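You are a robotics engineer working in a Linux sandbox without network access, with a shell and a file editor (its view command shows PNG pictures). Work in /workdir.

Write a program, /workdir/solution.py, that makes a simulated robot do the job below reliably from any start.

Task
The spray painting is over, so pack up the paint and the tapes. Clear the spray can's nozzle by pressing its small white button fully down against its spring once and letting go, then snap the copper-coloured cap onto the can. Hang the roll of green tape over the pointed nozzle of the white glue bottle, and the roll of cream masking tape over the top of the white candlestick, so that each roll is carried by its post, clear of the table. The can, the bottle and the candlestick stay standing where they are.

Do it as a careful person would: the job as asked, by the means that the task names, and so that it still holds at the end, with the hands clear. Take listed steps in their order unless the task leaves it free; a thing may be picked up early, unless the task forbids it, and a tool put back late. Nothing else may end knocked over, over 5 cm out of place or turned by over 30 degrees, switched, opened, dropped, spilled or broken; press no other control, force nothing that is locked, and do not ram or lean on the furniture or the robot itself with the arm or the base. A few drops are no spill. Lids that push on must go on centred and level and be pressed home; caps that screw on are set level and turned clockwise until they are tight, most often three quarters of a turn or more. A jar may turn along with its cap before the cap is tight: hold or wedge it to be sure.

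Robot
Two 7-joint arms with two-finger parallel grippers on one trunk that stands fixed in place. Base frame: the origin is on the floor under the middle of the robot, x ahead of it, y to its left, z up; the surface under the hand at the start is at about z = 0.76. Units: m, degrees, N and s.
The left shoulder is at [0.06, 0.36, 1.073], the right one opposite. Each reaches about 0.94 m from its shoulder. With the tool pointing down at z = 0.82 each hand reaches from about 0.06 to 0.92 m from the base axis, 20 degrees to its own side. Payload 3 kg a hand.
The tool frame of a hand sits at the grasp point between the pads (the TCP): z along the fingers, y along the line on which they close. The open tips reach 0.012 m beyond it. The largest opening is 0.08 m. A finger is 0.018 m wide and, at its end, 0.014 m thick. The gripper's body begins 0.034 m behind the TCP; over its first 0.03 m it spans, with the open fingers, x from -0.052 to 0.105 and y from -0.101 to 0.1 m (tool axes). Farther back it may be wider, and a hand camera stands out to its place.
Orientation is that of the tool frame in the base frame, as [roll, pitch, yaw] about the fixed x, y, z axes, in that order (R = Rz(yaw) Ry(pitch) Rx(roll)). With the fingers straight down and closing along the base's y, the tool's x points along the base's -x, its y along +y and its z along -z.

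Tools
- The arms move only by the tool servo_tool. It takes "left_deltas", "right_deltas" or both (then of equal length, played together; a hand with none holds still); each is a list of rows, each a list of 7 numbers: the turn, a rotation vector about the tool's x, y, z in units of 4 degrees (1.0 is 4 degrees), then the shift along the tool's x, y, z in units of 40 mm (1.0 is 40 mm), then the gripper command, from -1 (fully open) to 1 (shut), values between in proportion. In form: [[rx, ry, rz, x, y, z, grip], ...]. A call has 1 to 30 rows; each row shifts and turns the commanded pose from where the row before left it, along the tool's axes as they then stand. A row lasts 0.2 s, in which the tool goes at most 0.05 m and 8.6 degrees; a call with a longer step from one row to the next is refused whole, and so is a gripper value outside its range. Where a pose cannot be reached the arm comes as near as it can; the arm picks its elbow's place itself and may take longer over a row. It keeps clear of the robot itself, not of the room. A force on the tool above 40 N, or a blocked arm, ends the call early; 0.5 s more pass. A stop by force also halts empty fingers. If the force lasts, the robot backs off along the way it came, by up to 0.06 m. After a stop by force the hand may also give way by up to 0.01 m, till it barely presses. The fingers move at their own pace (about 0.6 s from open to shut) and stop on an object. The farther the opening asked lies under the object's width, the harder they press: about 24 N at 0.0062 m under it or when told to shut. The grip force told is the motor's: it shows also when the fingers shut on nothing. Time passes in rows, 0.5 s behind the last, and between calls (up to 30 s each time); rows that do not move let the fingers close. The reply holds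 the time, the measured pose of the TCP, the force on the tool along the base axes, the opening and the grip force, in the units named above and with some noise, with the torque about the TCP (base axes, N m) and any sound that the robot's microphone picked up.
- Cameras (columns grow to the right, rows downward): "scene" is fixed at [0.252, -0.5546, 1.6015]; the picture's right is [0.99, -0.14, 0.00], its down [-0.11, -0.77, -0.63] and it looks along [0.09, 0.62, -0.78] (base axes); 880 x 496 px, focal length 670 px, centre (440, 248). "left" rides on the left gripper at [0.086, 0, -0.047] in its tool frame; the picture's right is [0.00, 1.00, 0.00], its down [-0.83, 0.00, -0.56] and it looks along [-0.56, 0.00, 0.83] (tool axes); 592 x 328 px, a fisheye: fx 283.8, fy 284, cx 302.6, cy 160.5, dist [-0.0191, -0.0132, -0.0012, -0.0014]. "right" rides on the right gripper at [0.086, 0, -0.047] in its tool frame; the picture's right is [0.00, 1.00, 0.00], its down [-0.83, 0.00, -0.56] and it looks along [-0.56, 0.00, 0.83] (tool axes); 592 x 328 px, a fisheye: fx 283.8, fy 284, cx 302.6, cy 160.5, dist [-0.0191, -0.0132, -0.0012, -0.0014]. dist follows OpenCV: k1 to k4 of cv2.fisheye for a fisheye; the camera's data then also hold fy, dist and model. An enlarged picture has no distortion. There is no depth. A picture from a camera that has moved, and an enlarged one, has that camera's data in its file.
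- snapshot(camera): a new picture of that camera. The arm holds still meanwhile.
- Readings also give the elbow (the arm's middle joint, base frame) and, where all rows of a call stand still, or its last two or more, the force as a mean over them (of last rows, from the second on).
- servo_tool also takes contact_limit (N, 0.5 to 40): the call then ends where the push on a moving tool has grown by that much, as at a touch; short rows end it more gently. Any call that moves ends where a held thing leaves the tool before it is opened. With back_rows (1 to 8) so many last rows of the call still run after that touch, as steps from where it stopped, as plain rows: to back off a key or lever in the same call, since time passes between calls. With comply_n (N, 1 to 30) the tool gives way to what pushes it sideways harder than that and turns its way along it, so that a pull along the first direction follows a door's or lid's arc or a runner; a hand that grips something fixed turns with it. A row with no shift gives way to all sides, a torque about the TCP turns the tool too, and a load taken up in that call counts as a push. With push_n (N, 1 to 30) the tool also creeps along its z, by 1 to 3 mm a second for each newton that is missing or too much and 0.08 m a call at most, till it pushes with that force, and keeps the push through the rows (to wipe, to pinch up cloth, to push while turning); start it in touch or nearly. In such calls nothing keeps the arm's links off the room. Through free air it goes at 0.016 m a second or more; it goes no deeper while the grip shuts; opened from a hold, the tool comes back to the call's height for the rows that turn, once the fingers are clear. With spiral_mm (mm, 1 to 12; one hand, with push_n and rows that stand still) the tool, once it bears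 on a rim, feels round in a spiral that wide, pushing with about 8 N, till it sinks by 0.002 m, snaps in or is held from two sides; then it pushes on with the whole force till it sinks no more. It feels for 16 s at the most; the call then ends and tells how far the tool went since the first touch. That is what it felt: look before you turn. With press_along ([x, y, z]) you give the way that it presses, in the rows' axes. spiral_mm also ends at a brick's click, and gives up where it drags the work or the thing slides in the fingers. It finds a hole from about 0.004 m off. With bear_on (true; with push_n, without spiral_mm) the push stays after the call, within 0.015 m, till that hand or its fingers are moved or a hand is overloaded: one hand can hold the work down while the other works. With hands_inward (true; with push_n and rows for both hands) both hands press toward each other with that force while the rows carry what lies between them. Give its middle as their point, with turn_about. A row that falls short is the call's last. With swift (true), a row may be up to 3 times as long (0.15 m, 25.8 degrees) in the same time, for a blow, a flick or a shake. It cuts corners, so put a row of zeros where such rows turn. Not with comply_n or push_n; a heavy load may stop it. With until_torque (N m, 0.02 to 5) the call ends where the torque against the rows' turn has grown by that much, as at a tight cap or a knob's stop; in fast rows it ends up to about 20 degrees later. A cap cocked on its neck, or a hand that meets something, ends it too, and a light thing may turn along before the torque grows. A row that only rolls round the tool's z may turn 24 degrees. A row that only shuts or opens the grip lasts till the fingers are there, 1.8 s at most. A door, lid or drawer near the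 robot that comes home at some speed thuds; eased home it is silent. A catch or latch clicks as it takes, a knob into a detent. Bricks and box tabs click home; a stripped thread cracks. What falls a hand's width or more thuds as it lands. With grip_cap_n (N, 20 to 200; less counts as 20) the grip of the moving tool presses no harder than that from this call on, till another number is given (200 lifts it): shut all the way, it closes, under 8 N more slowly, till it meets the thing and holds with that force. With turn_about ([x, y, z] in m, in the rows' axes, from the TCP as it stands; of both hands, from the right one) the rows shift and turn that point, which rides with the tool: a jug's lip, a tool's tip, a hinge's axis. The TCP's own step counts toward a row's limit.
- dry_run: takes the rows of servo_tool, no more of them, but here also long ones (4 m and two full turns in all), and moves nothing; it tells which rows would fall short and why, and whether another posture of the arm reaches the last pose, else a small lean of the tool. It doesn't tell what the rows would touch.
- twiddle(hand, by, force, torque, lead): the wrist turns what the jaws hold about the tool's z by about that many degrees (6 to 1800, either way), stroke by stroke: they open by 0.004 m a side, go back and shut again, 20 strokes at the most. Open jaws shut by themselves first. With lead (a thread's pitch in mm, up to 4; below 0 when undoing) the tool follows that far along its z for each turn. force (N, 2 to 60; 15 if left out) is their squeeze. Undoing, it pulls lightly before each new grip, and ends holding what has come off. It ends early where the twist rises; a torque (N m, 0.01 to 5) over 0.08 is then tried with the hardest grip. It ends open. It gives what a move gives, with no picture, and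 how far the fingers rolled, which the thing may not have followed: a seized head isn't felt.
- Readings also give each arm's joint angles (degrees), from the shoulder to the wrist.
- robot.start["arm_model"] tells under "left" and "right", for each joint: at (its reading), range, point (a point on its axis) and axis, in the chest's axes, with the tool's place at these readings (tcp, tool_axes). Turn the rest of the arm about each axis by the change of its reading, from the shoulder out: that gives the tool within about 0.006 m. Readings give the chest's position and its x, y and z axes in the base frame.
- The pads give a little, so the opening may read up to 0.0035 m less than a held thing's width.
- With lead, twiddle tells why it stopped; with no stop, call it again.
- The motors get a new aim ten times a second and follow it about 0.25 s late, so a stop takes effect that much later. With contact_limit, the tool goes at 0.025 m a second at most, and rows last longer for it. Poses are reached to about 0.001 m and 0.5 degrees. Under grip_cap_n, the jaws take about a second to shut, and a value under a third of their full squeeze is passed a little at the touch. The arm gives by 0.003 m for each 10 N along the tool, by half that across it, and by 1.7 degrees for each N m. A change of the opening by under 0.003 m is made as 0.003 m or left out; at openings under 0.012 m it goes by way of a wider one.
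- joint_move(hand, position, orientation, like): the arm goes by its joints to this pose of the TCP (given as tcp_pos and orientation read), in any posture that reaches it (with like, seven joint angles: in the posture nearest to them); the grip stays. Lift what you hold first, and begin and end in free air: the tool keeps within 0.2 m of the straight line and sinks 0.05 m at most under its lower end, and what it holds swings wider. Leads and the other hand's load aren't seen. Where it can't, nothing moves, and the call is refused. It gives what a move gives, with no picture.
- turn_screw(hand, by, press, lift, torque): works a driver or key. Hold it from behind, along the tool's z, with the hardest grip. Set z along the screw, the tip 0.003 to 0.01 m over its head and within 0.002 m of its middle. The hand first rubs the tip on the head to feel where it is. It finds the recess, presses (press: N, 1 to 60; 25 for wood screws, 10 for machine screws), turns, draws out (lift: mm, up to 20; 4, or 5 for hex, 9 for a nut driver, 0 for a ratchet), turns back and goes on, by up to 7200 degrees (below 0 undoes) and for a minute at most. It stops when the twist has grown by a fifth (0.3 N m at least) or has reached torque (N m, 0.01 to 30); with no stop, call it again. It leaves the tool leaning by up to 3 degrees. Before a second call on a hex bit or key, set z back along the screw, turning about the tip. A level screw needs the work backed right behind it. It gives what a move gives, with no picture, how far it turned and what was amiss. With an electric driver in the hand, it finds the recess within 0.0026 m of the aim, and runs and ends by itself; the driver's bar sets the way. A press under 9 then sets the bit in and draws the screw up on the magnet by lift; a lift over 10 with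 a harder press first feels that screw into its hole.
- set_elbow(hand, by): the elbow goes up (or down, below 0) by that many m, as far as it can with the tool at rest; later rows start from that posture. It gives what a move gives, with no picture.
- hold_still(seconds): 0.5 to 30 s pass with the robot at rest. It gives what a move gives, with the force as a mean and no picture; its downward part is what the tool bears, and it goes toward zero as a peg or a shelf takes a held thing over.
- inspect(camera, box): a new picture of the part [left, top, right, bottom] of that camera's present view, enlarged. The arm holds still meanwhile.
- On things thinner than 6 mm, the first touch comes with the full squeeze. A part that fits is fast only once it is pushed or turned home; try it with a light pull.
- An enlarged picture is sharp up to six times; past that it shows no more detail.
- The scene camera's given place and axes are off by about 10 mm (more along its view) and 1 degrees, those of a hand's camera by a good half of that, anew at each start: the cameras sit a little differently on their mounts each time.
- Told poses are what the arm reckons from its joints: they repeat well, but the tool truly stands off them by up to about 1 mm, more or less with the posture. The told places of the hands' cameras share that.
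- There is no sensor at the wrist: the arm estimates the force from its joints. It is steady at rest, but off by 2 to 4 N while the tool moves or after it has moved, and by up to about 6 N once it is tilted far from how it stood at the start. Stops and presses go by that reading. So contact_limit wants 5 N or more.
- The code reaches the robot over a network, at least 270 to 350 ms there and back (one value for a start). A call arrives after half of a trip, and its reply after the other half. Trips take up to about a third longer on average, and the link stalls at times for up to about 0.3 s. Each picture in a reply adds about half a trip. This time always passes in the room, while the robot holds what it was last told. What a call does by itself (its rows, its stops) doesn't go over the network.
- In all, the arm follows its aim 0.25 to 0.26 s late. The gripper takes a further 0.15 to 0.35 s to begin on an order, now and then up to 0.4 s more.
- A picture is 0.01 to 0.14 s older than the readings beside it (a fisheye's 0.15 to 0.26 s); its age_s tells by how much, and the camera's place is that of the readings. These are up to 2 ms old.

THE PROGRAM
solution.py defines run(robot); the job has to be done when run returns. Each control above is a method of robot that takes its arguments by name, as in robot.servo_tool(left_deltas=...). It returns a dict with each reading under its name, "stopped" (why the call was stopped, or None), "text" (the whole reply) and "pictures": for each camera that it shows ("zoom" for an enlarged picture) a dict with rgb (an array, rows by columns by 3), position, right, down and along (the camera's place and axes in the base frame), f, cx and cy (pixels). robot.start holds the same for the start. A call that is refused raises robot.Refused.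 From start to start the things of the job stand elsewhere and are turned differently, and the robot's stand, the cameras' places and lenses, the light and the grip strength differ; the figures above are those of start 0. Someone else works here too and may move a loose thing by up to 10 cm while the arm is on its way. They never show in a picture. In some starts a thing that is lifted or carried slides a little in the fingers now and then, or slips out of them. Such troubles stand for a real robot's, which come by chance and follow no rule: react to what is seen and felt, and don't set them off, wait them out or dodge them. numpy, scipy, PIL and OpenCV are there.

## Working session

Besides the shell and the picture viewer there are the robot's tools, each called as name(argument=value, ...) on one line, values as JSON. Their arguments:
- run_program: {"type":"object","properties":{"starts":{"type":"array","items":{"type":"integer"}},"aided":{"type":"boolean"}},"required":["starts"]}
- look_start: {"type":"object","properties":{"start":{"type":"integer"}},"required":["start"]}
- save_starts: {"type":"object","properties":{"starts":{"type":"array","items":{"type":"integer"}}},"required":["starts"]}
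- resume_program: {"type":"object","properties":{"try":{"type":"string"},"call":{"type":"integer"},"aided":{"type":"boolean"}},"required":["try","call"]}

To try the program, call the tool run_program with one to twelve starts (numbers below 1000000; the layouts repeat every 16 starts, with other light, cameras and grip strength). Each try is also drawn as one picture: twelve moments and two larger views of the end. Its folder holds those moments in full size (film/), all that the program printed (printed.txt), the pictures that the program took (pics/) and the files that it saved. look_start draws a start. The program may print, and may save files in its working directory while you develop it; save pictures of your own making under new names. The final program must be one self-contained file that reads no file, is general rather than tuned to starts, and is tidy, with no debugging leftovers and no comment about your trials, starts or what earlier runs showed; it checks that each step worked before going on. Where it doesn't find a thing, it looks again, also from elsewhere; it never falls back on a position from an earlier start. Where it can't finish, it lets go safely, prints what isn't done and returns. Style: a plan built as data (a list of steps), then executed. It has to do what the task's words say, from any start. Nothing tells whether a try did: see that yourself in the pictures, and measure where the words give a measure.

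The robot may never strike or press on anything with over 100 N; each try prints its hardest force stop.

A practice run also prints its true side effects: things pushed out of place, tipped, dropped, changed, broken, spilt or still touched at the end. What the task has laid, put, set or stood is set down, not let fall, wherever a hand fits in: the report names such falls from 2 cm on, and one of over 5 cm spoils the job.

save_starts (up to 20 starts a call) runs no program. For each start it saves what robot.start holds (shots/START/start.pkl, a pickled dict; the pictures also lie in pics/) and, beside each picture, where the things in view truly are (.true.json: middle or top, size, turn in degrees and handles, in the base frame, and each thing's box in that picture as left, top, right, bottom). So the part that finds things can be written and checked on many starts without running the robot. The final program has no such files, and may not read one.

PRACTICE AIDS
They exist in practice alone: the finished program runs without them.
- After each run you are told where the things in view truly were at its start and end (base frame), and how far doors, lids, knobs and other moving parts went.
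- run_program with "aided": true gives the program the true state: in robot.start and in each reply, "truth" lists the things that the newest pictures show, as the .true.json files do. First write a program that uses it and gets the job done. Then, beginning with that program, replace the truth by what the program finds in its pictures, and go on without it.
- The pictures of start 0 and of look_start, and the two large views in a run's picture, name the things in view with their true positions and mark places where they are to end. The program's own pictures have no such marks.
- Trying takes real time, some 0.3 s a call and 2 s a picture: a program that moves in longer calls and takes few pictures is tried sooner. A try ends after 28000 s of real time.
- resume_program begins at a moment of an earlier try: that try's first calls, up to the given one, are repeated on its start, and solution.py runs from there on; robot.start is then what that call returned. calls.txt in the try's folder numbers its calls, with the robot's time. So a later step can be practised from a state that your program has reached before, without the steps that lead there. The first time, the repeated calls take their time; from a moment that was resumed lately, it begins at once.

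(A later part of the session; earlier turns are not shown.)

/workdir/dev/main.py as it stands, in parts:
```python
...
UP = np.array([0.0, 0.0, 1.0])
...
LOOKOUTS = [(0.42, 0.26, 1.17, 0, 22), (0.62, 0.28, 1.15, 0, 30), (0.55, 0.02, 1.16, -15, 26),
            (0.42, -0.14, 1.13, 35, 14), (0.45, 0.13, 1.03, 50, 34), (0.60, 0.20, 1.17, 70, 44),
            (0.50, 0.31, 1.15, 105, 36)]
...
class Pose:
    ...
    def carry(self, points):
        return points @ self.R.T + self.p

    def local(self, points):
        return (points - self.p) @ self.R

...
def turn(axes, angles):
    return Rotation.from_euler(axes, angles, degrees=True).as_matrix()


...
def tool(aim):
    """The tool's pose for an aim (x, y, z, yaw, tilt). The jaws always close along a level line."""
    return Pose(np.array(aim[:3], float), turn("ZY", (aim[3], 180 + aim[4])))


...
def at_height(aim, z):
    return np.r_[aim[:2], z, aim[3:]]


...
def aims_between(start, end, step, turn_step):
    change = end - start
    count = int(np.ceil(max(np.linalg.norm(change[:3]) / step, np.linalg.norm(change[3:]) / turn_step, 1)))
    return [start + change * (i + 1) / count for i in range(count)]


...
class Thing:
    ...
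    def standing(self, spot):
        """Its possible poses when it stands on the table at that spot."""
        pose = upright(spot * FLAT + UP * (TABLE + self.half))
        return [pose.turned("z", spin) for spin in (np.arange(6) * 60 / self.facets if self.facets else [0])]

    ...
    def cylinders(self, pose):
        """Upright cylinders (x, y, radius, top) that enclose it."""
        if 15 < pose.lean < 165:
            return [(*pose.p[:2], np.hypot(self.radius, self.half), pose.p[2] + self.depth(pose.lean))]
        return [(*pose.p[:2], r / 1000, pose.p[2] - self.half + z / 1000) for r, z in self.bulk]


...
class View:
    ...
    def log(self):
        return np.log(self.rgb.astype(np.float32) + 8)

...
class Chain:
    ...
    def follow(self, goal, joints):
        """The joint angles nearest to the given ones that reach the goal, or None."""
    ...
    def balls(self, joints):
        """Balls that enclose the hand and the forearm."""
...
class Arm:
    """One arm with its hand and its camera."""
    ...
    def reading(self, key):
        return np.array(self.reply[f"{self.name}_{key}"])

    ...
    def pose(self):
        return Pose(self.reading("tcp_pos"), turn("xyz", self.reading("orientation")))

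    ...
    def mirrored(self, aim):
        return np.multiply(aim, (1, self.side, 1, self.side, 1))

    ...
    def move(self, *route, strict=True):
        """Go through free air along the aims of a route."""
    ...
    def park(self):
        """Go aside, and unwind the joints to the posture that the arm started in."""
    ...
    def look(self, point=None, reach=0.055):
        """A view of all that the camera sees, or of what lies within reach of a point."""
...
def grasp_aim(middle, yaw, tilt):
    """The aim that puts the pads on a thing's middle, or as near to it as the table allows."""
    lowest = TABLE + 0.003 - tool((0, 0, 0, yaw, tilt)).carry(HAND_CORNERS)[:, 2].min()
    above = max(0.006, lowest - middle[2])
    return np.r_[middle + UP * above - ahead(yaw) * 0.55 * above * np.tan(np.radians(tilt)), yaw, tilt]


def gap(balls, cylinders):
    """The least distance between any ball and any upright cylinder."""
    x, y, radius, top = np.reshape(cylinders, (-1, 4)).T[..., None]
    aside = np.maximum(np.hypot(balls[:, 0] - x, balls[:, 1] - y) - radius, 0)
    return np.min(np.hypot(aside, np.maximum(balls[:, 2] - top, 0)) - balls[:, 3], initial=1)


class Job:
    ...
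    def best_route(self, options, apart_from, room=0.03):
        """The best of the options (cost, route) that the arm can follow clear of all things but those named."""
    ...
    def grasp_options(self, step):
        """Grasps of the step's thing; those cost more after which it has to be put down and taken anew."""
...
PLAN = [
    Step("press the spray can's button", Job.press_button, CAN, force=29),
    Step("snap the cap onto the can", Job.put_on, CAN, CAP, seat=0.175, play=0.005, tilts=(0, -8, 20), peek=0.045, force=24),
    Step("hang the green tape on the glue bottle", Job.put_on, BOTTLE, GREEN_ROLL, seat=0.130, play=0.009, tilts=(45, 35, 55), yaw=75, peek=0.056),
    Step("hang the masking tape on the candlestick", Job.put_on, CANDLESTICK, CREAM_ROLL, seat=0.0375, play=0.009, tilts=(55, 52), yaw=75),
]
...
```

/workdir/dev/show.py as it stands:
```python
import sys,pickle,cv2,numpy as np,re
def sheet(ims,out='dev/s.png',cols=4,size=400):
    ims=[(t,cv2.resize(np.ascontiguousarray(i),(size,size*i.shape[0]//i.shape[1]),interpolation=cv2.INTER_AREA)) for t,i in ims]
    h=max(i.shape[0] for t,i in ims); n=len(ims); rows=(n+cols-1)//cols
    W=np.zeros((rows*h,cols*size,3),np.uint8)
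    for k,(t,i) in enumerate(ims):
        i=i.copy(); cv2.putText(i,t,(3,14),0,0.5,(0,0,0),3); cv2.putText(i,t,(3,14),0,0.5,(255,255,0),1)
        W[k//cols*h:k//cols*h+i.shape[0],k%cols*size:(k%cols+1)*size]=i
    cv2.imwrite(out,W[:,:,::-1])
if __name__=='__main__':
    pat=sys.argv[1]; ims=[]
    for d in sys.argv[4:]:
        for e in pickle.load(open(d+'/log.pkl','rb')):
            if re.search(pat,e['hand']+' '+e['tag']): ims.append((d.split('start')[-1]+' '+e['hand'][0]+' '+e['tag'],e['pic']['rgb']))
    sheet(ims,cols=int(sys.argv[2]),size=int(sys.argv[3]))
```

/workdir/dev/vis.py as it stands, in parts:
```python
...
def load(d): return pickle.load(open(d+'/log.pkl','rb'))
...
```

View /workdir/dev/s.png

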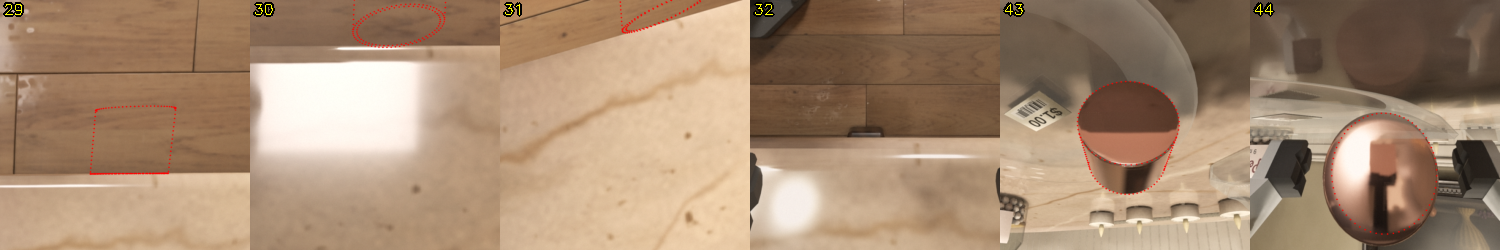

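```bash
cd /workdir; cat > dev/plan.py <<'E'
import sys,pickle,json,glob,numpy as np,types,time
sys.path.insert(0,'dev')
import main as M
np.set_printoptions(precision=1,suppress=True,linewidth=200)
NAMES={'copper spray can':M.CAN,'glue bottle':M.BOTTLE,'white candlestick':M.CANDLESTICK,'spray can cap':M.CAP,'insulating tape':M.GREEN_ROLL,'masking tape':M.CREAM_ROLL}
def layout(n):
    W={}
    fs=glob.glob(f'shots/{n}/**/*.true.json',recursive=True); T=[]
    for f in fs:
        j=json.load(open(f)); T+=j if isinstance(j,list) else j.get('things',j.get('truth'))
    for d in glob.glob(f'runs/00[67]_start{n}')+glob.glob(f'runs/0*_start{n+16}'):
        for e in pickle.load(open(d+'/log.pkl','rb'))[:10]: T+=e['truth']
    for t in T:
        if t['name'] in NAMES and NAMES[t['name']] not in W:
            th=NAMES[t['name']]; W[th]=th.standing(np.array(t['centre']))[0]
    return W
def job(n,hand,at=None):
    st=pickle.load(open(f'shots/{n}/start.pkl','rb'))
    J=M.Job(types.SimpleNamespace(start=st,Refused=Exception)); J.where=layout(n); J.arm=J.left if hand=='left' else J.right
    go(J,[J.arm.mirrored(M.LOOKOUTS[0] if at is None else at)]); return J
def go(J,route):
    a=J.arm; q=np.radians(a.reading('joint angles'))
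    for s,e in zip([a.aim]+route,route):
        for aim in M.aims_between(s,e,0.04,10): q=a.chain.follow(M.tool(aim),q)
    p=M.tool(route[-1]); a.reply=dict(a.reply); a.reply.update({a.name+'_tcp_pos':p.p,a.name+'_orientation':M.Rotation.from_matrix(p.R).as_euler('xyz',degrees=True),a.name+'_joint angles':np.degrees(q)})
def table(J,thing,tilts=(-33,-8,0,10,20,30,40,56)):
    a=J.arm; cyl=[c for t,p in J.where.items() if t is not thing for c in t.cylinders(p)]
    for yaw in a.yaws:
        row=[]
        for tilt in tilts:
            aim=M.grasp_aim(J.where[thing].p,yaw,tilt); route=[M.at_height(aim,M.TRAVEL),aim]; q=np.radians(a.reading('joint angles')); m=99; g=9; k=jj=-1
            for s,e in zip([a.aim]+route,route):
                for x in M.aims_between(s,e,0.04,15):
                    q=a.chain.follow(M.tool(x),q) if q is not None else None
                    if q is None: break
                    B=a.chain.balls(q); gs=[M.gap(B[i:i+1],cyl) for i in range(len(B))]
                    if min(gs)<g: g,k=min(gs),int(np.argmin(gs))
                    mm=np.degrees(np.minimum(q-a.chain.low,a.chain.high-q))
                    if mm.min()<m: m,jj=mm.min(),mm.argmin()+1
            row.append('     noIK     ' if q is None else '%4.0f q%d %4.0f b%-2d'%(m,jj,g*1000,k))
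        print('%5.0f'%yaw,'|'.join(row))
if __name__=='__main__':
    J=job(11,'right'); print({t.name:p.p*1000 for t,p in J.where.items()}); table(J,M.CAP)
    for i,b in enumerate(M.HAND): print(i,b*1000,end='; ')
E
python3 dev/plan.py
```

```text
{'spray can': array([380. ,  -1. , 850.5]), 'green tape': array([ 339. , -115. ,  769.5]), 'glue bottle': array([ 523. , -170. ,  847.5]), 'masking tape': array([323., 260., 772.]), 'candlestick': array([494., 122., 813.]), 'copper cap': array([300., -10., 777.])}
   90   12 q4  -15 b0 |  18 q4  -31 b24|  22 q4  -41 b24|  28 q4  -38 b24|  35 q4  -30 b24|  42 q4  -27 b1 |  49 q4  -21 b0 |  52 q4  -15 b0 
   75  -13 q6   -6 b15|  17 q4  -21 b24|  22 q4  -33 b24|  29 q4  -45 b24|  36 q4  -41 b24|  44 q4  -32 b24|  49 q4  -27 b1 |  52 q4  -21 b0 
   60  -19 q6    5 b15|  17 q4   -8 b24|  22 q4  -24 b24|  29 q4  -44 b24|  37 q4  -45 b24|  45 q4  -45 b24|  49 q4  -35 b24|  52 q4  -27 b1 
   45  -21 q6   17 b15|  17 q4   -2 b19|  22 q4  -13 b24|  29 q4  -33 b24|  37 q4  -45 b24|  45 q4  -45 b24|  49 q4  -45 b24|  52 q4  -27 b4 
   30   -1 q6   21 b15|  18 q4   -8 b19|  22 q4  -15 b19|  29 q4  -24 b22|  35 q4  -43 b22|  43 q4  -52 b22|  48 q4  -50 b22|  51 q4  -32 b24
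   15    9 q4   21 b15|  18 q4  -11 b19|  22 q4  -21 b19|  28 q4  -28 b19|  34 q4  -47 b22|  40 q4  -52 b22|  47 q4  -52 b22|  51 q4  -47 b22
   -0   13 q4   21 b19|  11 q7  -12 b19|  22 q4  -21 b19|  26 q4  -28 b19|  31 q4  -47 b22|  37 q4  -52 b22|  42 q4  -52 b22|  50 q4  -48 b22
  -15   18 q4   21 b19|  -3 q7   -9 b19|  22 q7  -16 b19|  25 q4  -25 b22|  29 q4  -44 b22|  33 q4  -52 b22|  37 q4  -52 b22|  44 q4  -35 b22
  -30   11 q7   19 b17| -16 q7   -3 b19|   5 q7  -12 b23|  23 q4  -32 b23|  26 q4  -45 b23|  29 q4  -45 b23|  32 q4  -45 b23|  36 q4  -27 b10
  -45    3 q7    7 b17| -29 q7   -7 b23| -12 q7  -23 b23|  22 q4  -43 b23|  23 q4  -45 b23|  25 q4  -45 b23|  26 q4  -38 b23|  29 q4  -27 b10
  -60   -6 q7   -4 b17| -41 q7  -19 b23| -29 q7  -32 b23|   6 q7  -45 b23|  21 q4  -44 b23|  21 q4  -35 b23|  21 q4  -27 b13|  21 q4  -21 b9 
  -75  -16 q7  -12 b17| -53 q7  -30 b23| -46 q7  -40 b23| -15 q7  -40 b23|  19 q4  -32 b23|  18 q4  -27 b13|  17 q4  -21 b12|  15 q4  -21 b19
  -90  -27 q7  -24 b13| -64 q7  -40 b23| -62 q7  -40 b23| -41 q7  -30 b23|  12 q7  -23 b13|  16 q4  -17 b12|  14 q4  -13 b17|  11 q4  -12 b17
 -105  -39 q7  -27 b13| -38 q7  -45 b23| -27 q7  -33 b23| -73 q7  -18 b23|  -3 q7   -7 b17|   9 q7   -6 b17|   4 q5   -5 b17|  10 q4   -4 b17
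 -120  -48 q7  -45 b23| -45 q7  -40 b23| -39 q7  -24 b23| -31 q7   -4 b23| -36 q7    4 b17|  -9 q7    5 b17|   9 q5    6 b17| -11 q5    8 b17
 -135  -57 q7  -45 b23| -53 q7  -30 b23| -46 q7  -13 b23| -40 q7   -7 b20| -35 q7   -9 b20| -28 q7   -5 b20| -15 q7    5 b20| -23 q5   13 b12
 -150  -71 q7  -52 b22| -61 q7  -20 b22| -57 q7  -23 b20| -54 q7  -25 b20| -52 q7  -24 b20| -49 q7  -14 b20| -45 q7    1 b20| -13 q5   14 b12
0 [  0. -85. -53.  21.]; 1 [  0. -85. -80.  27.]; 2 [   0.  -85. -110.   27.]; 3 [  0. -45. -53.  21.]; 4 [  0. -45. -80.  27.]; 5 [   0.  -45. -110.   27.]; 6 [  0.   0. -53.  21.]; 7 [  0.   0. -80.  27.]; 8 [   0.    0. -110.   27.]; 9 [  0.  45. -53.  21.]; 10 [  0.  45. -80.  27.]; 11 [   0.   45. -110.   27.]; 12 [  0.  85. -53.  21.]; 13 [  0.  85. -80.  27.]; 14 [   0.   85. -110.   27.]; 15 [  0. -47.   0.  14.]; 16 [  0. -52. -22.  14.]; 17 [ 0. 47.  0. 14.]; 18 [  0.  52. -22.  14.]; 19 [-40.   0. -63.  28.]; 20 [ 90.   0. -67.  25.]; 21 [ 55.   0. -80.  15.]; 22 [   0.    0. -135.   52.]; 23 [   0.   50. -135.   45.]; 24 [   0.  -50. -135.   45.]; 25 [   0.    0. -190.   52.]; 26 [   0.    0. -250.   50.]; 
```

```bash
cd /workdir; python3 - <<'E'
import sys; sys.path.insert(0,'dev')
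from plan import *
for L in M.LOOKOUTS:
    J=job(11,'right',L)
    try: r=J.best_route(J.grasp_options(M.PLAN[1]),[M.CAP]); print(L,r[-1],J.arm.reading('joint angles'))
    except M.Setback as e: print(L,e,J.arm.reading('joint angles'))
E
grep "survey" runs/011_start27/dbg.txt | head -7 | cut -c1-120
```

```text
(0.42, 0.26, 1.17, 0, 22) [  0.3  -0.    0.8  -0.  -33. ] [  9.  -19.2   3.3 121.9   5.6  98.8  11.6]
(0.62, 0.28, 1.15, 0, 30) [  0.3  -0.    0.8  -0.  -33. ] [  5.2  23.5   2.   72.4   3.1 113.9   7.7]
(0.55, 0.02, 1.16, -15, 26) [  0.3  -0.    0.8  15.  -33. ] [ 21.7  27.1  14.5  66.3   2.7 111.7  21.6]
(0.42, -0.14, 1.13, 35, 14) the right arm has no clear way [29.9 11.5 22.3 96.5 10.  73.9 84. ]
(0.45, 0.13, 1.03, 50, 34) [  0.3  -0.    0.8  15.  -33. ] [ 11.9  -6.3   6.8 133.1  34.3  70.8  51.9]
(0.6, 0.2, 1.17, 70, 44) [  0.3  -0.    0.8  15.  -33. ] [  2.8   5.8  -0.3 101.4  41.5  89.3  65.6]
(0.5, 0.31, 1.15, 105, 36) [  0.3  -0.    0.8  -0.  -33. ] [ -1.9 -24.9  -3.8 137.5  37.5  65.9  84.2]
  29 #6 find_post/survey spray can: 0.52 at [380.1   0.4 850.5] lean 0 err [0.1 1.4 8.5] tilt 0 (0.7s)
  29 #6 find_post/survey glue bottle: 0.35 at [ 523.  -168.8  847.5] lean 0 err [-0.   1.2  0. ] tilt 0 (0.2s)
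  29 #6 find_post/survey candlestick: 0.54 at [494.2 121.5 813. ] lean 0 err [ 0.2 -0.5  0. ] tilt 0 (0.8s)
  29 #6 find_post/survey copper cap: 0.40 at [299.9  -8.5 777. ] lean 0  (0.1s)
  29 #6 find_post/survey green tape: 0.58 at [ 339.1 -113.7  769.5] lean 0 err [ 0.1  1.3 -0. ] tilt 0 (0.2s)
  29 #6 find_post/survey masking tape: 0.67 at [323.7 261.1 772. ] lean 0 err [0.7 1.1 0. ] tilt 0 (0.1s)
  83 #16 find_post/survey spray can: 0.50 at [380.   -1.5 850.5] lean 0 err [ 0.  -0.5  8.5] tilt 0 (0.6s)
```

```bash
cd /workdir; python3 - <<'E'
import sys; sys.path.insert(0,'dev')
from plan import *
for h in ('right','left'):
    J=job(9,h,M.PARK); J.where[M.CAP]=M.Pose(np.array([.517,.09,.781]),M.turn('ZY',(95,90))); table(J,M.CAP,(-33,-20,-8,0,10,20,40,56))
E
```

```text
   90   34 q4  -45 b23|  39 q4  -35 b23|  43 q4  -14 b23|  45 q4  -13 b19|  47 q4  -22 b19|  48 q4  -28 b19|  38 q2  -28 b19|     noIK     
   75   34 q4  -45 b23|  39 q4  -32 b23|  43 q4  -14 b28|  45 q4  -16 b19|  47 q4  -26 b19|  48 q4  -28 b19|  33 q2  -28 b19|     noIK     
   60   18 q6  -45 b22|  38 q6  -25 b20|  43 q4  -25 b20|  45 q4  -25 b20|  47 q4  -21 b19|  48 q4  -27 b19|     noIK     |     noIK     
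   45   16 q6  -52 b22|  37 q6  -25 b22|  43 q4  -25 b20|  45 q4  -25 b20|  47 q4  -25 b20|  48 q2  -13 b20|     noIK     |     noIK     
   30    5 q7  -49 b22|  39 q4  -25 b20|  43 q4  -25 b20|  45 q4  -25 b20|  47 q4  -22 b20|  48 q4  -24 b10|     noIK     |     noIK     
   15    7 q7  -45 b24|  39 q4  -29 b24|  43 q4  -12 b28|  45 q4   -9 b20|  47 q4  -19 b10|  48 q4  -27 b10|  33 q2  -23 b10|     noIK     
   -0    2 q7  -45 b24|  29 q7  -35 b24|  42 q4  -16 b13|  44 q4  -26 b13|  46 q4  -27 b13|  48 q4  -27 b13|  39 q2  -21 b12|     noIK     
  -15   -4 q7  -34 b24|  16 q7  -33 b24|  37 q7  -27 b13|  44 q4  -26 b13|  46 q4  -27 b13|  48 q4  -21 b12|  44 q2  -14 b17|  32 q2  -25 b30
  -30  -11 q7  -27 b1 |   4 q7  -27 b1 |  22 q7  -27 b1 |  34 q7  -25 b2 |  46 q4  -14 b17|  48 q4  -14 b17|  49 q2  -13 b17|  41 q2  -28 b30
  -45  -18 q7  -27 b10|  -7 q7  -27 b1 |   7 q7  -27 b1 |  19 q7  -27 b1 |  33 q7  -27 b1 |  41 q7  -22 b1 |  50 q4  -14 b27|  47 q2  -47 b27
  -60  -25 q7  -27 b10| -18 q7  -24 b10|  -7 q7  -20 b1 |   3 q7  -27 b1 |  18 q7  -27 b1 |  28 q7  -27 b1 |  47 q7  -25 b1 |  51 q4  -21 b0 
  -75  -33 q7  -27 b10| -29 q7  -12 b10| -21 q7    0 b21| -13 q7  -10 b2 |   2 q7  -27 b2 |  14 q7  -31 b24|  39 q7  -27 b1 |  51 q4  -49 b26
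  -90  -42 q7  -18 b22| -39 q7  -15 b21| -34 q7  -15 b21| -28 q7  -21 b20| -16 q7  -22 b20|  -2 q7  -35 b24|  30 q7  -45 b24|  47 q4  -27 b24
 -105  -51 q7  -20 b7 | -50 q7  -15 b21| -48 q7  -23 b20| -44 q7  -25 b20| -36 q7  -22 b20| -21 q7  -32 b24|  18 q7  -45 b24|  38 q5  -45 b24
 -120  -61 q7  -18 b22| -62 q7  -15 b21| -61 q7  -15 b21| -60 q7  -20 b20| -57 q7  -22 b20| -50 q7  -22 b22|  -3 q7  -52 b22|  12 q5  -52 b22
 -135  -71 q7  -27 b4 | -73 q7  -12 b4 | -74 q7    1 b21| -76 q7   -2 b20| -79 q7  -15 b28| -84 q7  -25 b22| -56 q7  -52 b22| -13 q5  -52 b22
 -150  -83 q7  -27 b4 | -84 q7  -24 b4 | -88 q7   -7 b4 | -92 q7    1 b15|-100 q7  -13 b28|-117 q7  -23 b22|-199 q7  -52 b22| -45 q5  -52 b22
  -90   29 q4  -18 b22|  34 q4  -15 b21|  38 q4  -15 b21|  42 q4  -21 b20|  45 q4  -22 b20|  48 q4  -35 b24|  50 q4  -45 b24|  50 q2  -27 b24
  -75   27 q4  -27 b10|  33 q4  -12 b10|  38 q4    0 b21|  42 q4  -10 b1 |  45 q4  -27 b2 |  48 q4  -31 b24|  50 q4  -27 b1 |  46 q2  -49 b26
  -60   26 q4  -27 b10|  32 q4  -24 b10|  38 q4  -20 b1 |  42 q4  -27 b1 |  46 q4  -27 b1 |  48 q4  -27 b1 |  50 q4  -25 b1 |  42 q2  -21 b0 
  -45   25 q4  -27 b10|  26 q6  -27 b1 |  37 q4  -27 b1 |  42 q4  -27 b1 |  46 q4  -27 b1 |  48 q4  -22 b1 |  50 q4   -9 b0 |  39 q2   -1 b17
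  -30    3 q6  -27 b1 |  24 q6  -27 b1 |  37 q4  -27 b1 |  42 q4  -25 b2 |  46 q4  -14 b17|  48 q4  -14 b17|  50 q4  -13 b17|  39 q2  -11 b17
  -15    2 q7  -34 b24|  31 q4  -33 b24|  37 q4  -27 b13|  42 q4  -26 b13|  46 q4  -27 b13|  48 q4  -21 b12|  50 q4  -14 b17|  40 q2  -14 b17
    0   -5 q7  -45 b24|  20 q7  -35 b24|  38 q4  -16 b13|  42 q4  -26 b13|  45 q4  -27 b13|  48 q4  -27 b13|  50 q4  -21 b12|  43 q2  -14 b18
   15  -12 q7  -45 b24|   9 q7  -29 b24|  38 q4   -8 b20|  42 q4   -8 b20|  45 q4  -19 b10|  48 q4  -27 b10|  50 q4  -23 b10|  47 q2  -20 b9 
   30  -18 q7  -49 b22|  -1 q7  -25 b20|  26 q7  -25 b20|  41 q4  -25 b20|  44 q4  -22 b20|  47 q4  -24 b10|  50 q4  -27 b10|  51 q4  -27 b10
   45  -24 q7  -52 b22| -11 q7  -25 b22|  11 q7  -25 b20|  28 q7  -25 b20|  44 q4  -25 b20|  47 q4  -13 b20|  50 q4  -27 b10|  51 q4  -27 b10
   60  -31 q7  -45 b22| -20 q7  -25 b20|  -4 q7  -25 b20|  12 q7  -25 b20|  35 q7  -21 b19|  44 q4  -27 b19|  49 q4  -28 b19|  51 q4  -28 b19
   75  -38 q7  -45 b23| -30 q7  -32 b23| -17 q7   -6 b19|  -4 q7  -16 b19|  19 q7  -26 b19|  35 q7  -28 b19|  43 q4  -28 b19|  44 q4  -32 b22
   90  -45 q7  -45 b23| -39 q7  -35 b23| -30 q7  -14 b23| -20 q7  -13 b19|   2 q7  -22 b19|  22 q7  -28 b19|  38 q4  -28 b19|  37 q4  -28 b19
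  105  -53 q7  -28 b23| -49 q7  -31 b23| -43 q7  -25 b14| -36 q7  -10 b13| -19 q7  -11 b19|   7 q7  -13 b19|  34 q4  -27 b4 |  32 q4  -27 b4 
  120  -61 q7  -27 b13| -59 q7  -27 b13| -56 q7  -27 b13| -52 q7  -27 b13| -43 q7  -18 b13| -12 q7  -24 b4 |  30 q7  -27 b4 |  28 q4  -27 b4 
  135  -70 q7  -14 b12| -69 q7  -22 b13| -68 q7  -27 b13| -69 q7  -27 b13| -69 q7  -27 b13| -56 q7  -27 b13|  11 q5  -23 b4 |   5 q5  -21 b3 
  150  -78 q7  -13 b15| -79 q7  -14 b15| -81 q7  -15 b1 | -85 q7  -26 b14| -96 q7  -27 b13|-126 q7  -27 b13| -20 q6  -27 b13| -24 q5  -21 b12
```

```bash
cd /workdir; (cat dev/main.py; cat <<'E'

import pickle
def run(robot):
    L,R=Arm(robot,'left'),Arm(robot,'right'); out=[]
    R.park(); L.park()
    L.move(np.array([0.50,0.22,1.25,90,-40]),strict=False)
    for aim in ((0.5,-0.17,1.08,0,0),(0.5,-0.17,1.08,-45,0),(0.5,-0.17,1.08,-90,0),(0.5,-0.17,1.08,-135,0),(0.5,-0.17,1.08,45,0),(0.5,-0.17,1.08,90,0)):
        R.move(np.array(aim,float),strict=False)
        L.move(np.array([0.50,0.16,1.17,90,0]) if not out else L.aim,strict=False)
        if not out: L.move(np.array([0.50,0.16,1.22,-90,-50]),strict=False)
        v=L.look(R.pose.p+UP*0.11,0.2)
        out.append((v.rgb,v.focal,v.centre,v.camera.p,v.camera.R,R.pose.p,R.pose.R,R.reading('joint angles')))
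    print(L.aim)
    pickle.dump(out,open('hand.pkl','wb'))
E
) > solution.py; python3 - <<'E'
import sys; sys.path.insert(0,'/workdir/dev')
import main as M, numpy as np
for a in ([0.5,0.16,1.22,-90,-50],[0.5,0.2,1.15,90,85],[0.5,0.2,1.15,90,100]):
    t=M.tool(a); print(a,t.R@np.array([-.56,0,.83]),t.carry(np.array([.086,0,-.047])))
E
```

```text
[0.5, 0.16, 1.22, -90, -50] [ 1.39332990e-16 -9.95777949e-01 -1.04528828e-01] [0.5        0.25128382 1.1843312 ]
[0.5, 0.2, 1.15, 90, 85] [-1.07691633e-16 -7.78034383e-01 -6.30208297e-01] [0.5        0.23932576 1.23976906]
[0.5, 0.2, 1.15, 90, 100] [-1.69309011e-16 -9.14633414e-01 -4.07364354e-01] [0.5        0.26121971 1.226532  ]
```

```bash
cd /workdir; (cat dev/main.py; cat <<'E'

import pickle
def run(robot):
    L,R=Arm(robot,'left'),Arm(robot,'right'); out=[]
    R.park(); L.park()
    L.move(np.array([0.50,0.19,1.20,-90,-45.]),strict=False)
    for aim in ((0.5,-0.17,1.08,90,0),(0.5,-0.17,1.08,45,0),(0.5,-0.17,1.08,0,0),(0.5,-0.17,1.08,-45,0),(0.5,-0.17,1.08,-90,0),(0.5,-0.17,1.08,-135,0)):
        R.move(np.array(aim,float),strict=False)
        v=L.look(R.pose.p+UP*0.11,0.17)
        out.append((v.rgb,v.focal,v.centre,v.camera.p,v.camera.R,R.pose.p,R.pose.R,R.reading('joint angles')))
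    print(L.aim)
    pickle.dump(out,open('hand.pkl','wb'))
E
) > solution.py
```

```text
(no output)
```

run_program(starts=[0], aided=true)

```text
start 0: the program ran to its end; ended at 31 s after 17 calls; force stops 0; side effects: none; picture: runs/012_start0/film.png
truly, at the start (base frame, m): spray button middle [0.442, -0.065, 0.934], slid to -0.0 (shut 0.0, open 0.003); copper spray can middle [0.442, -0.065, 0.842], turned -153.0 degrees; insulating tape middle [0.238, -0.181, 0.769], turned -76.0 degrees; glue bottle middle [0.48, -0.273, 0.847], turned -68.0 degrees; masking tape middle [0.355, 0.218, 0.772], turned 37.0 degrees; white candlestick middle [0.487, 0.112, 0.813], turned 58.0 degrees; glue stick middle [0.616, 0.185, 0.764], turned -85.0 degrees; glue stick middle [0.621, 0.152, 0.764], turned -95.0 degrees; glue stick middle [0.62, 0.129, 0.764], turned -94.0 degrees; gem middle [0.632, 0.243, 0.767], turned -83.0 degrees; glue stick middle [0.618, 0.107, 0.764], turned -91.0 degrees; glue stick middle [0.617, 0.086, 0.764], turned -88.0 degrees; gem middle [0.633, 0.29, 0.767], turned -126.0 degrees; gem middle [0.676, 0.244, 0.767], turned -85.0 degrees; gem tray middle [0.655, 0.29, 0.766], turned -90.0 degrees; gem middle [0.681, 0.288, 0.767], turned -125.0 degrees
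truly, at the end (base frame, m): spray button middle [0.442, -0.065, 0.934], slid to -0.0 (shut 0.0, open 0.003); copper spray can middle [0.442, -0.065, 0.842], turned -153.0 degrees; insulating tape middle [0.238, -0.181, 0.769], turned -76.0 degrees; glue bottle middle [0.48, -0.273, 0.847], turned -68.0 degrees; masking tape middle [0.355, 0.218, 0.772], turned 37.0 degrees; white candlestick middle [0.487, 0.112, 0.813], turned 58.0 degrees; round mirror middle [0.56, -0.03, 0.761], turned -90.0 degrees; spray can cap middle [0.3, -0.01, 0.777], turned -90.0 degrees; sponge middle [0.57, -0.41, 0.776]; teaspoon middle [0.72, -0.21, 0.767], turned -10.0 degrees; glass plate middle [0.73, -0.06, 0.769], turned -90.0 degrees; price sticker middle [0.73, -0.06, 0.765], turned -75.0 degrees; glue stick middle [0.617, 0.086, 0.764], turned -88.0 degrees; glaze pot middle [0.73, -0.35, 0.778], turned -90.0 degrees; lid middle [0.86, -0.22, 0.839], turned -90.0 degrees; glue stick middle [0.618, 0.107, 0.764], turned -91.0 degrees
truly, parts that move: spray button slides from 0 (shut) to 3 (open) mm: -0 at the start, -0 to -0 on the way, -0 at the end
[  0.5006       0.1911       1.2003     -90.30501294 -45.00213808]
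```

```bash
cd /workdir; cp dev/main.py solution.py; cat > dev/handv.py <<'E'
import sys,pickle,cv2,numpy as np; sys.path.insert(0,'dev')
import main as M
from show import sheet
ims=[]
for rgb,f,c,cp,cR,p,R,q in pickle.load(open('runs/012_start0/hand.pkl','rb')):
    img=np.clip(255*(rgb/255.)**0.9,0,255).astype(np.uint8).copy(); cam=M.Pose(cp,cR); T=M.Pose(p,R)
    for b in M.HAND:
        l=cam.local(T.carry(b[:3])); u=l[:2]/l[2]*f+c
        cv2.circle(img,tuple(np.round(u).astype(int).tolist()),int(b[3]*f/l[2]),(255,0,0),1,cv2.LINE_AA)
    ims.append((str(np.round(q[4:])),img))
sheet(ims,cols=3,size=560)
E
python3 dev/handv.py
```

```text
(no output)
```

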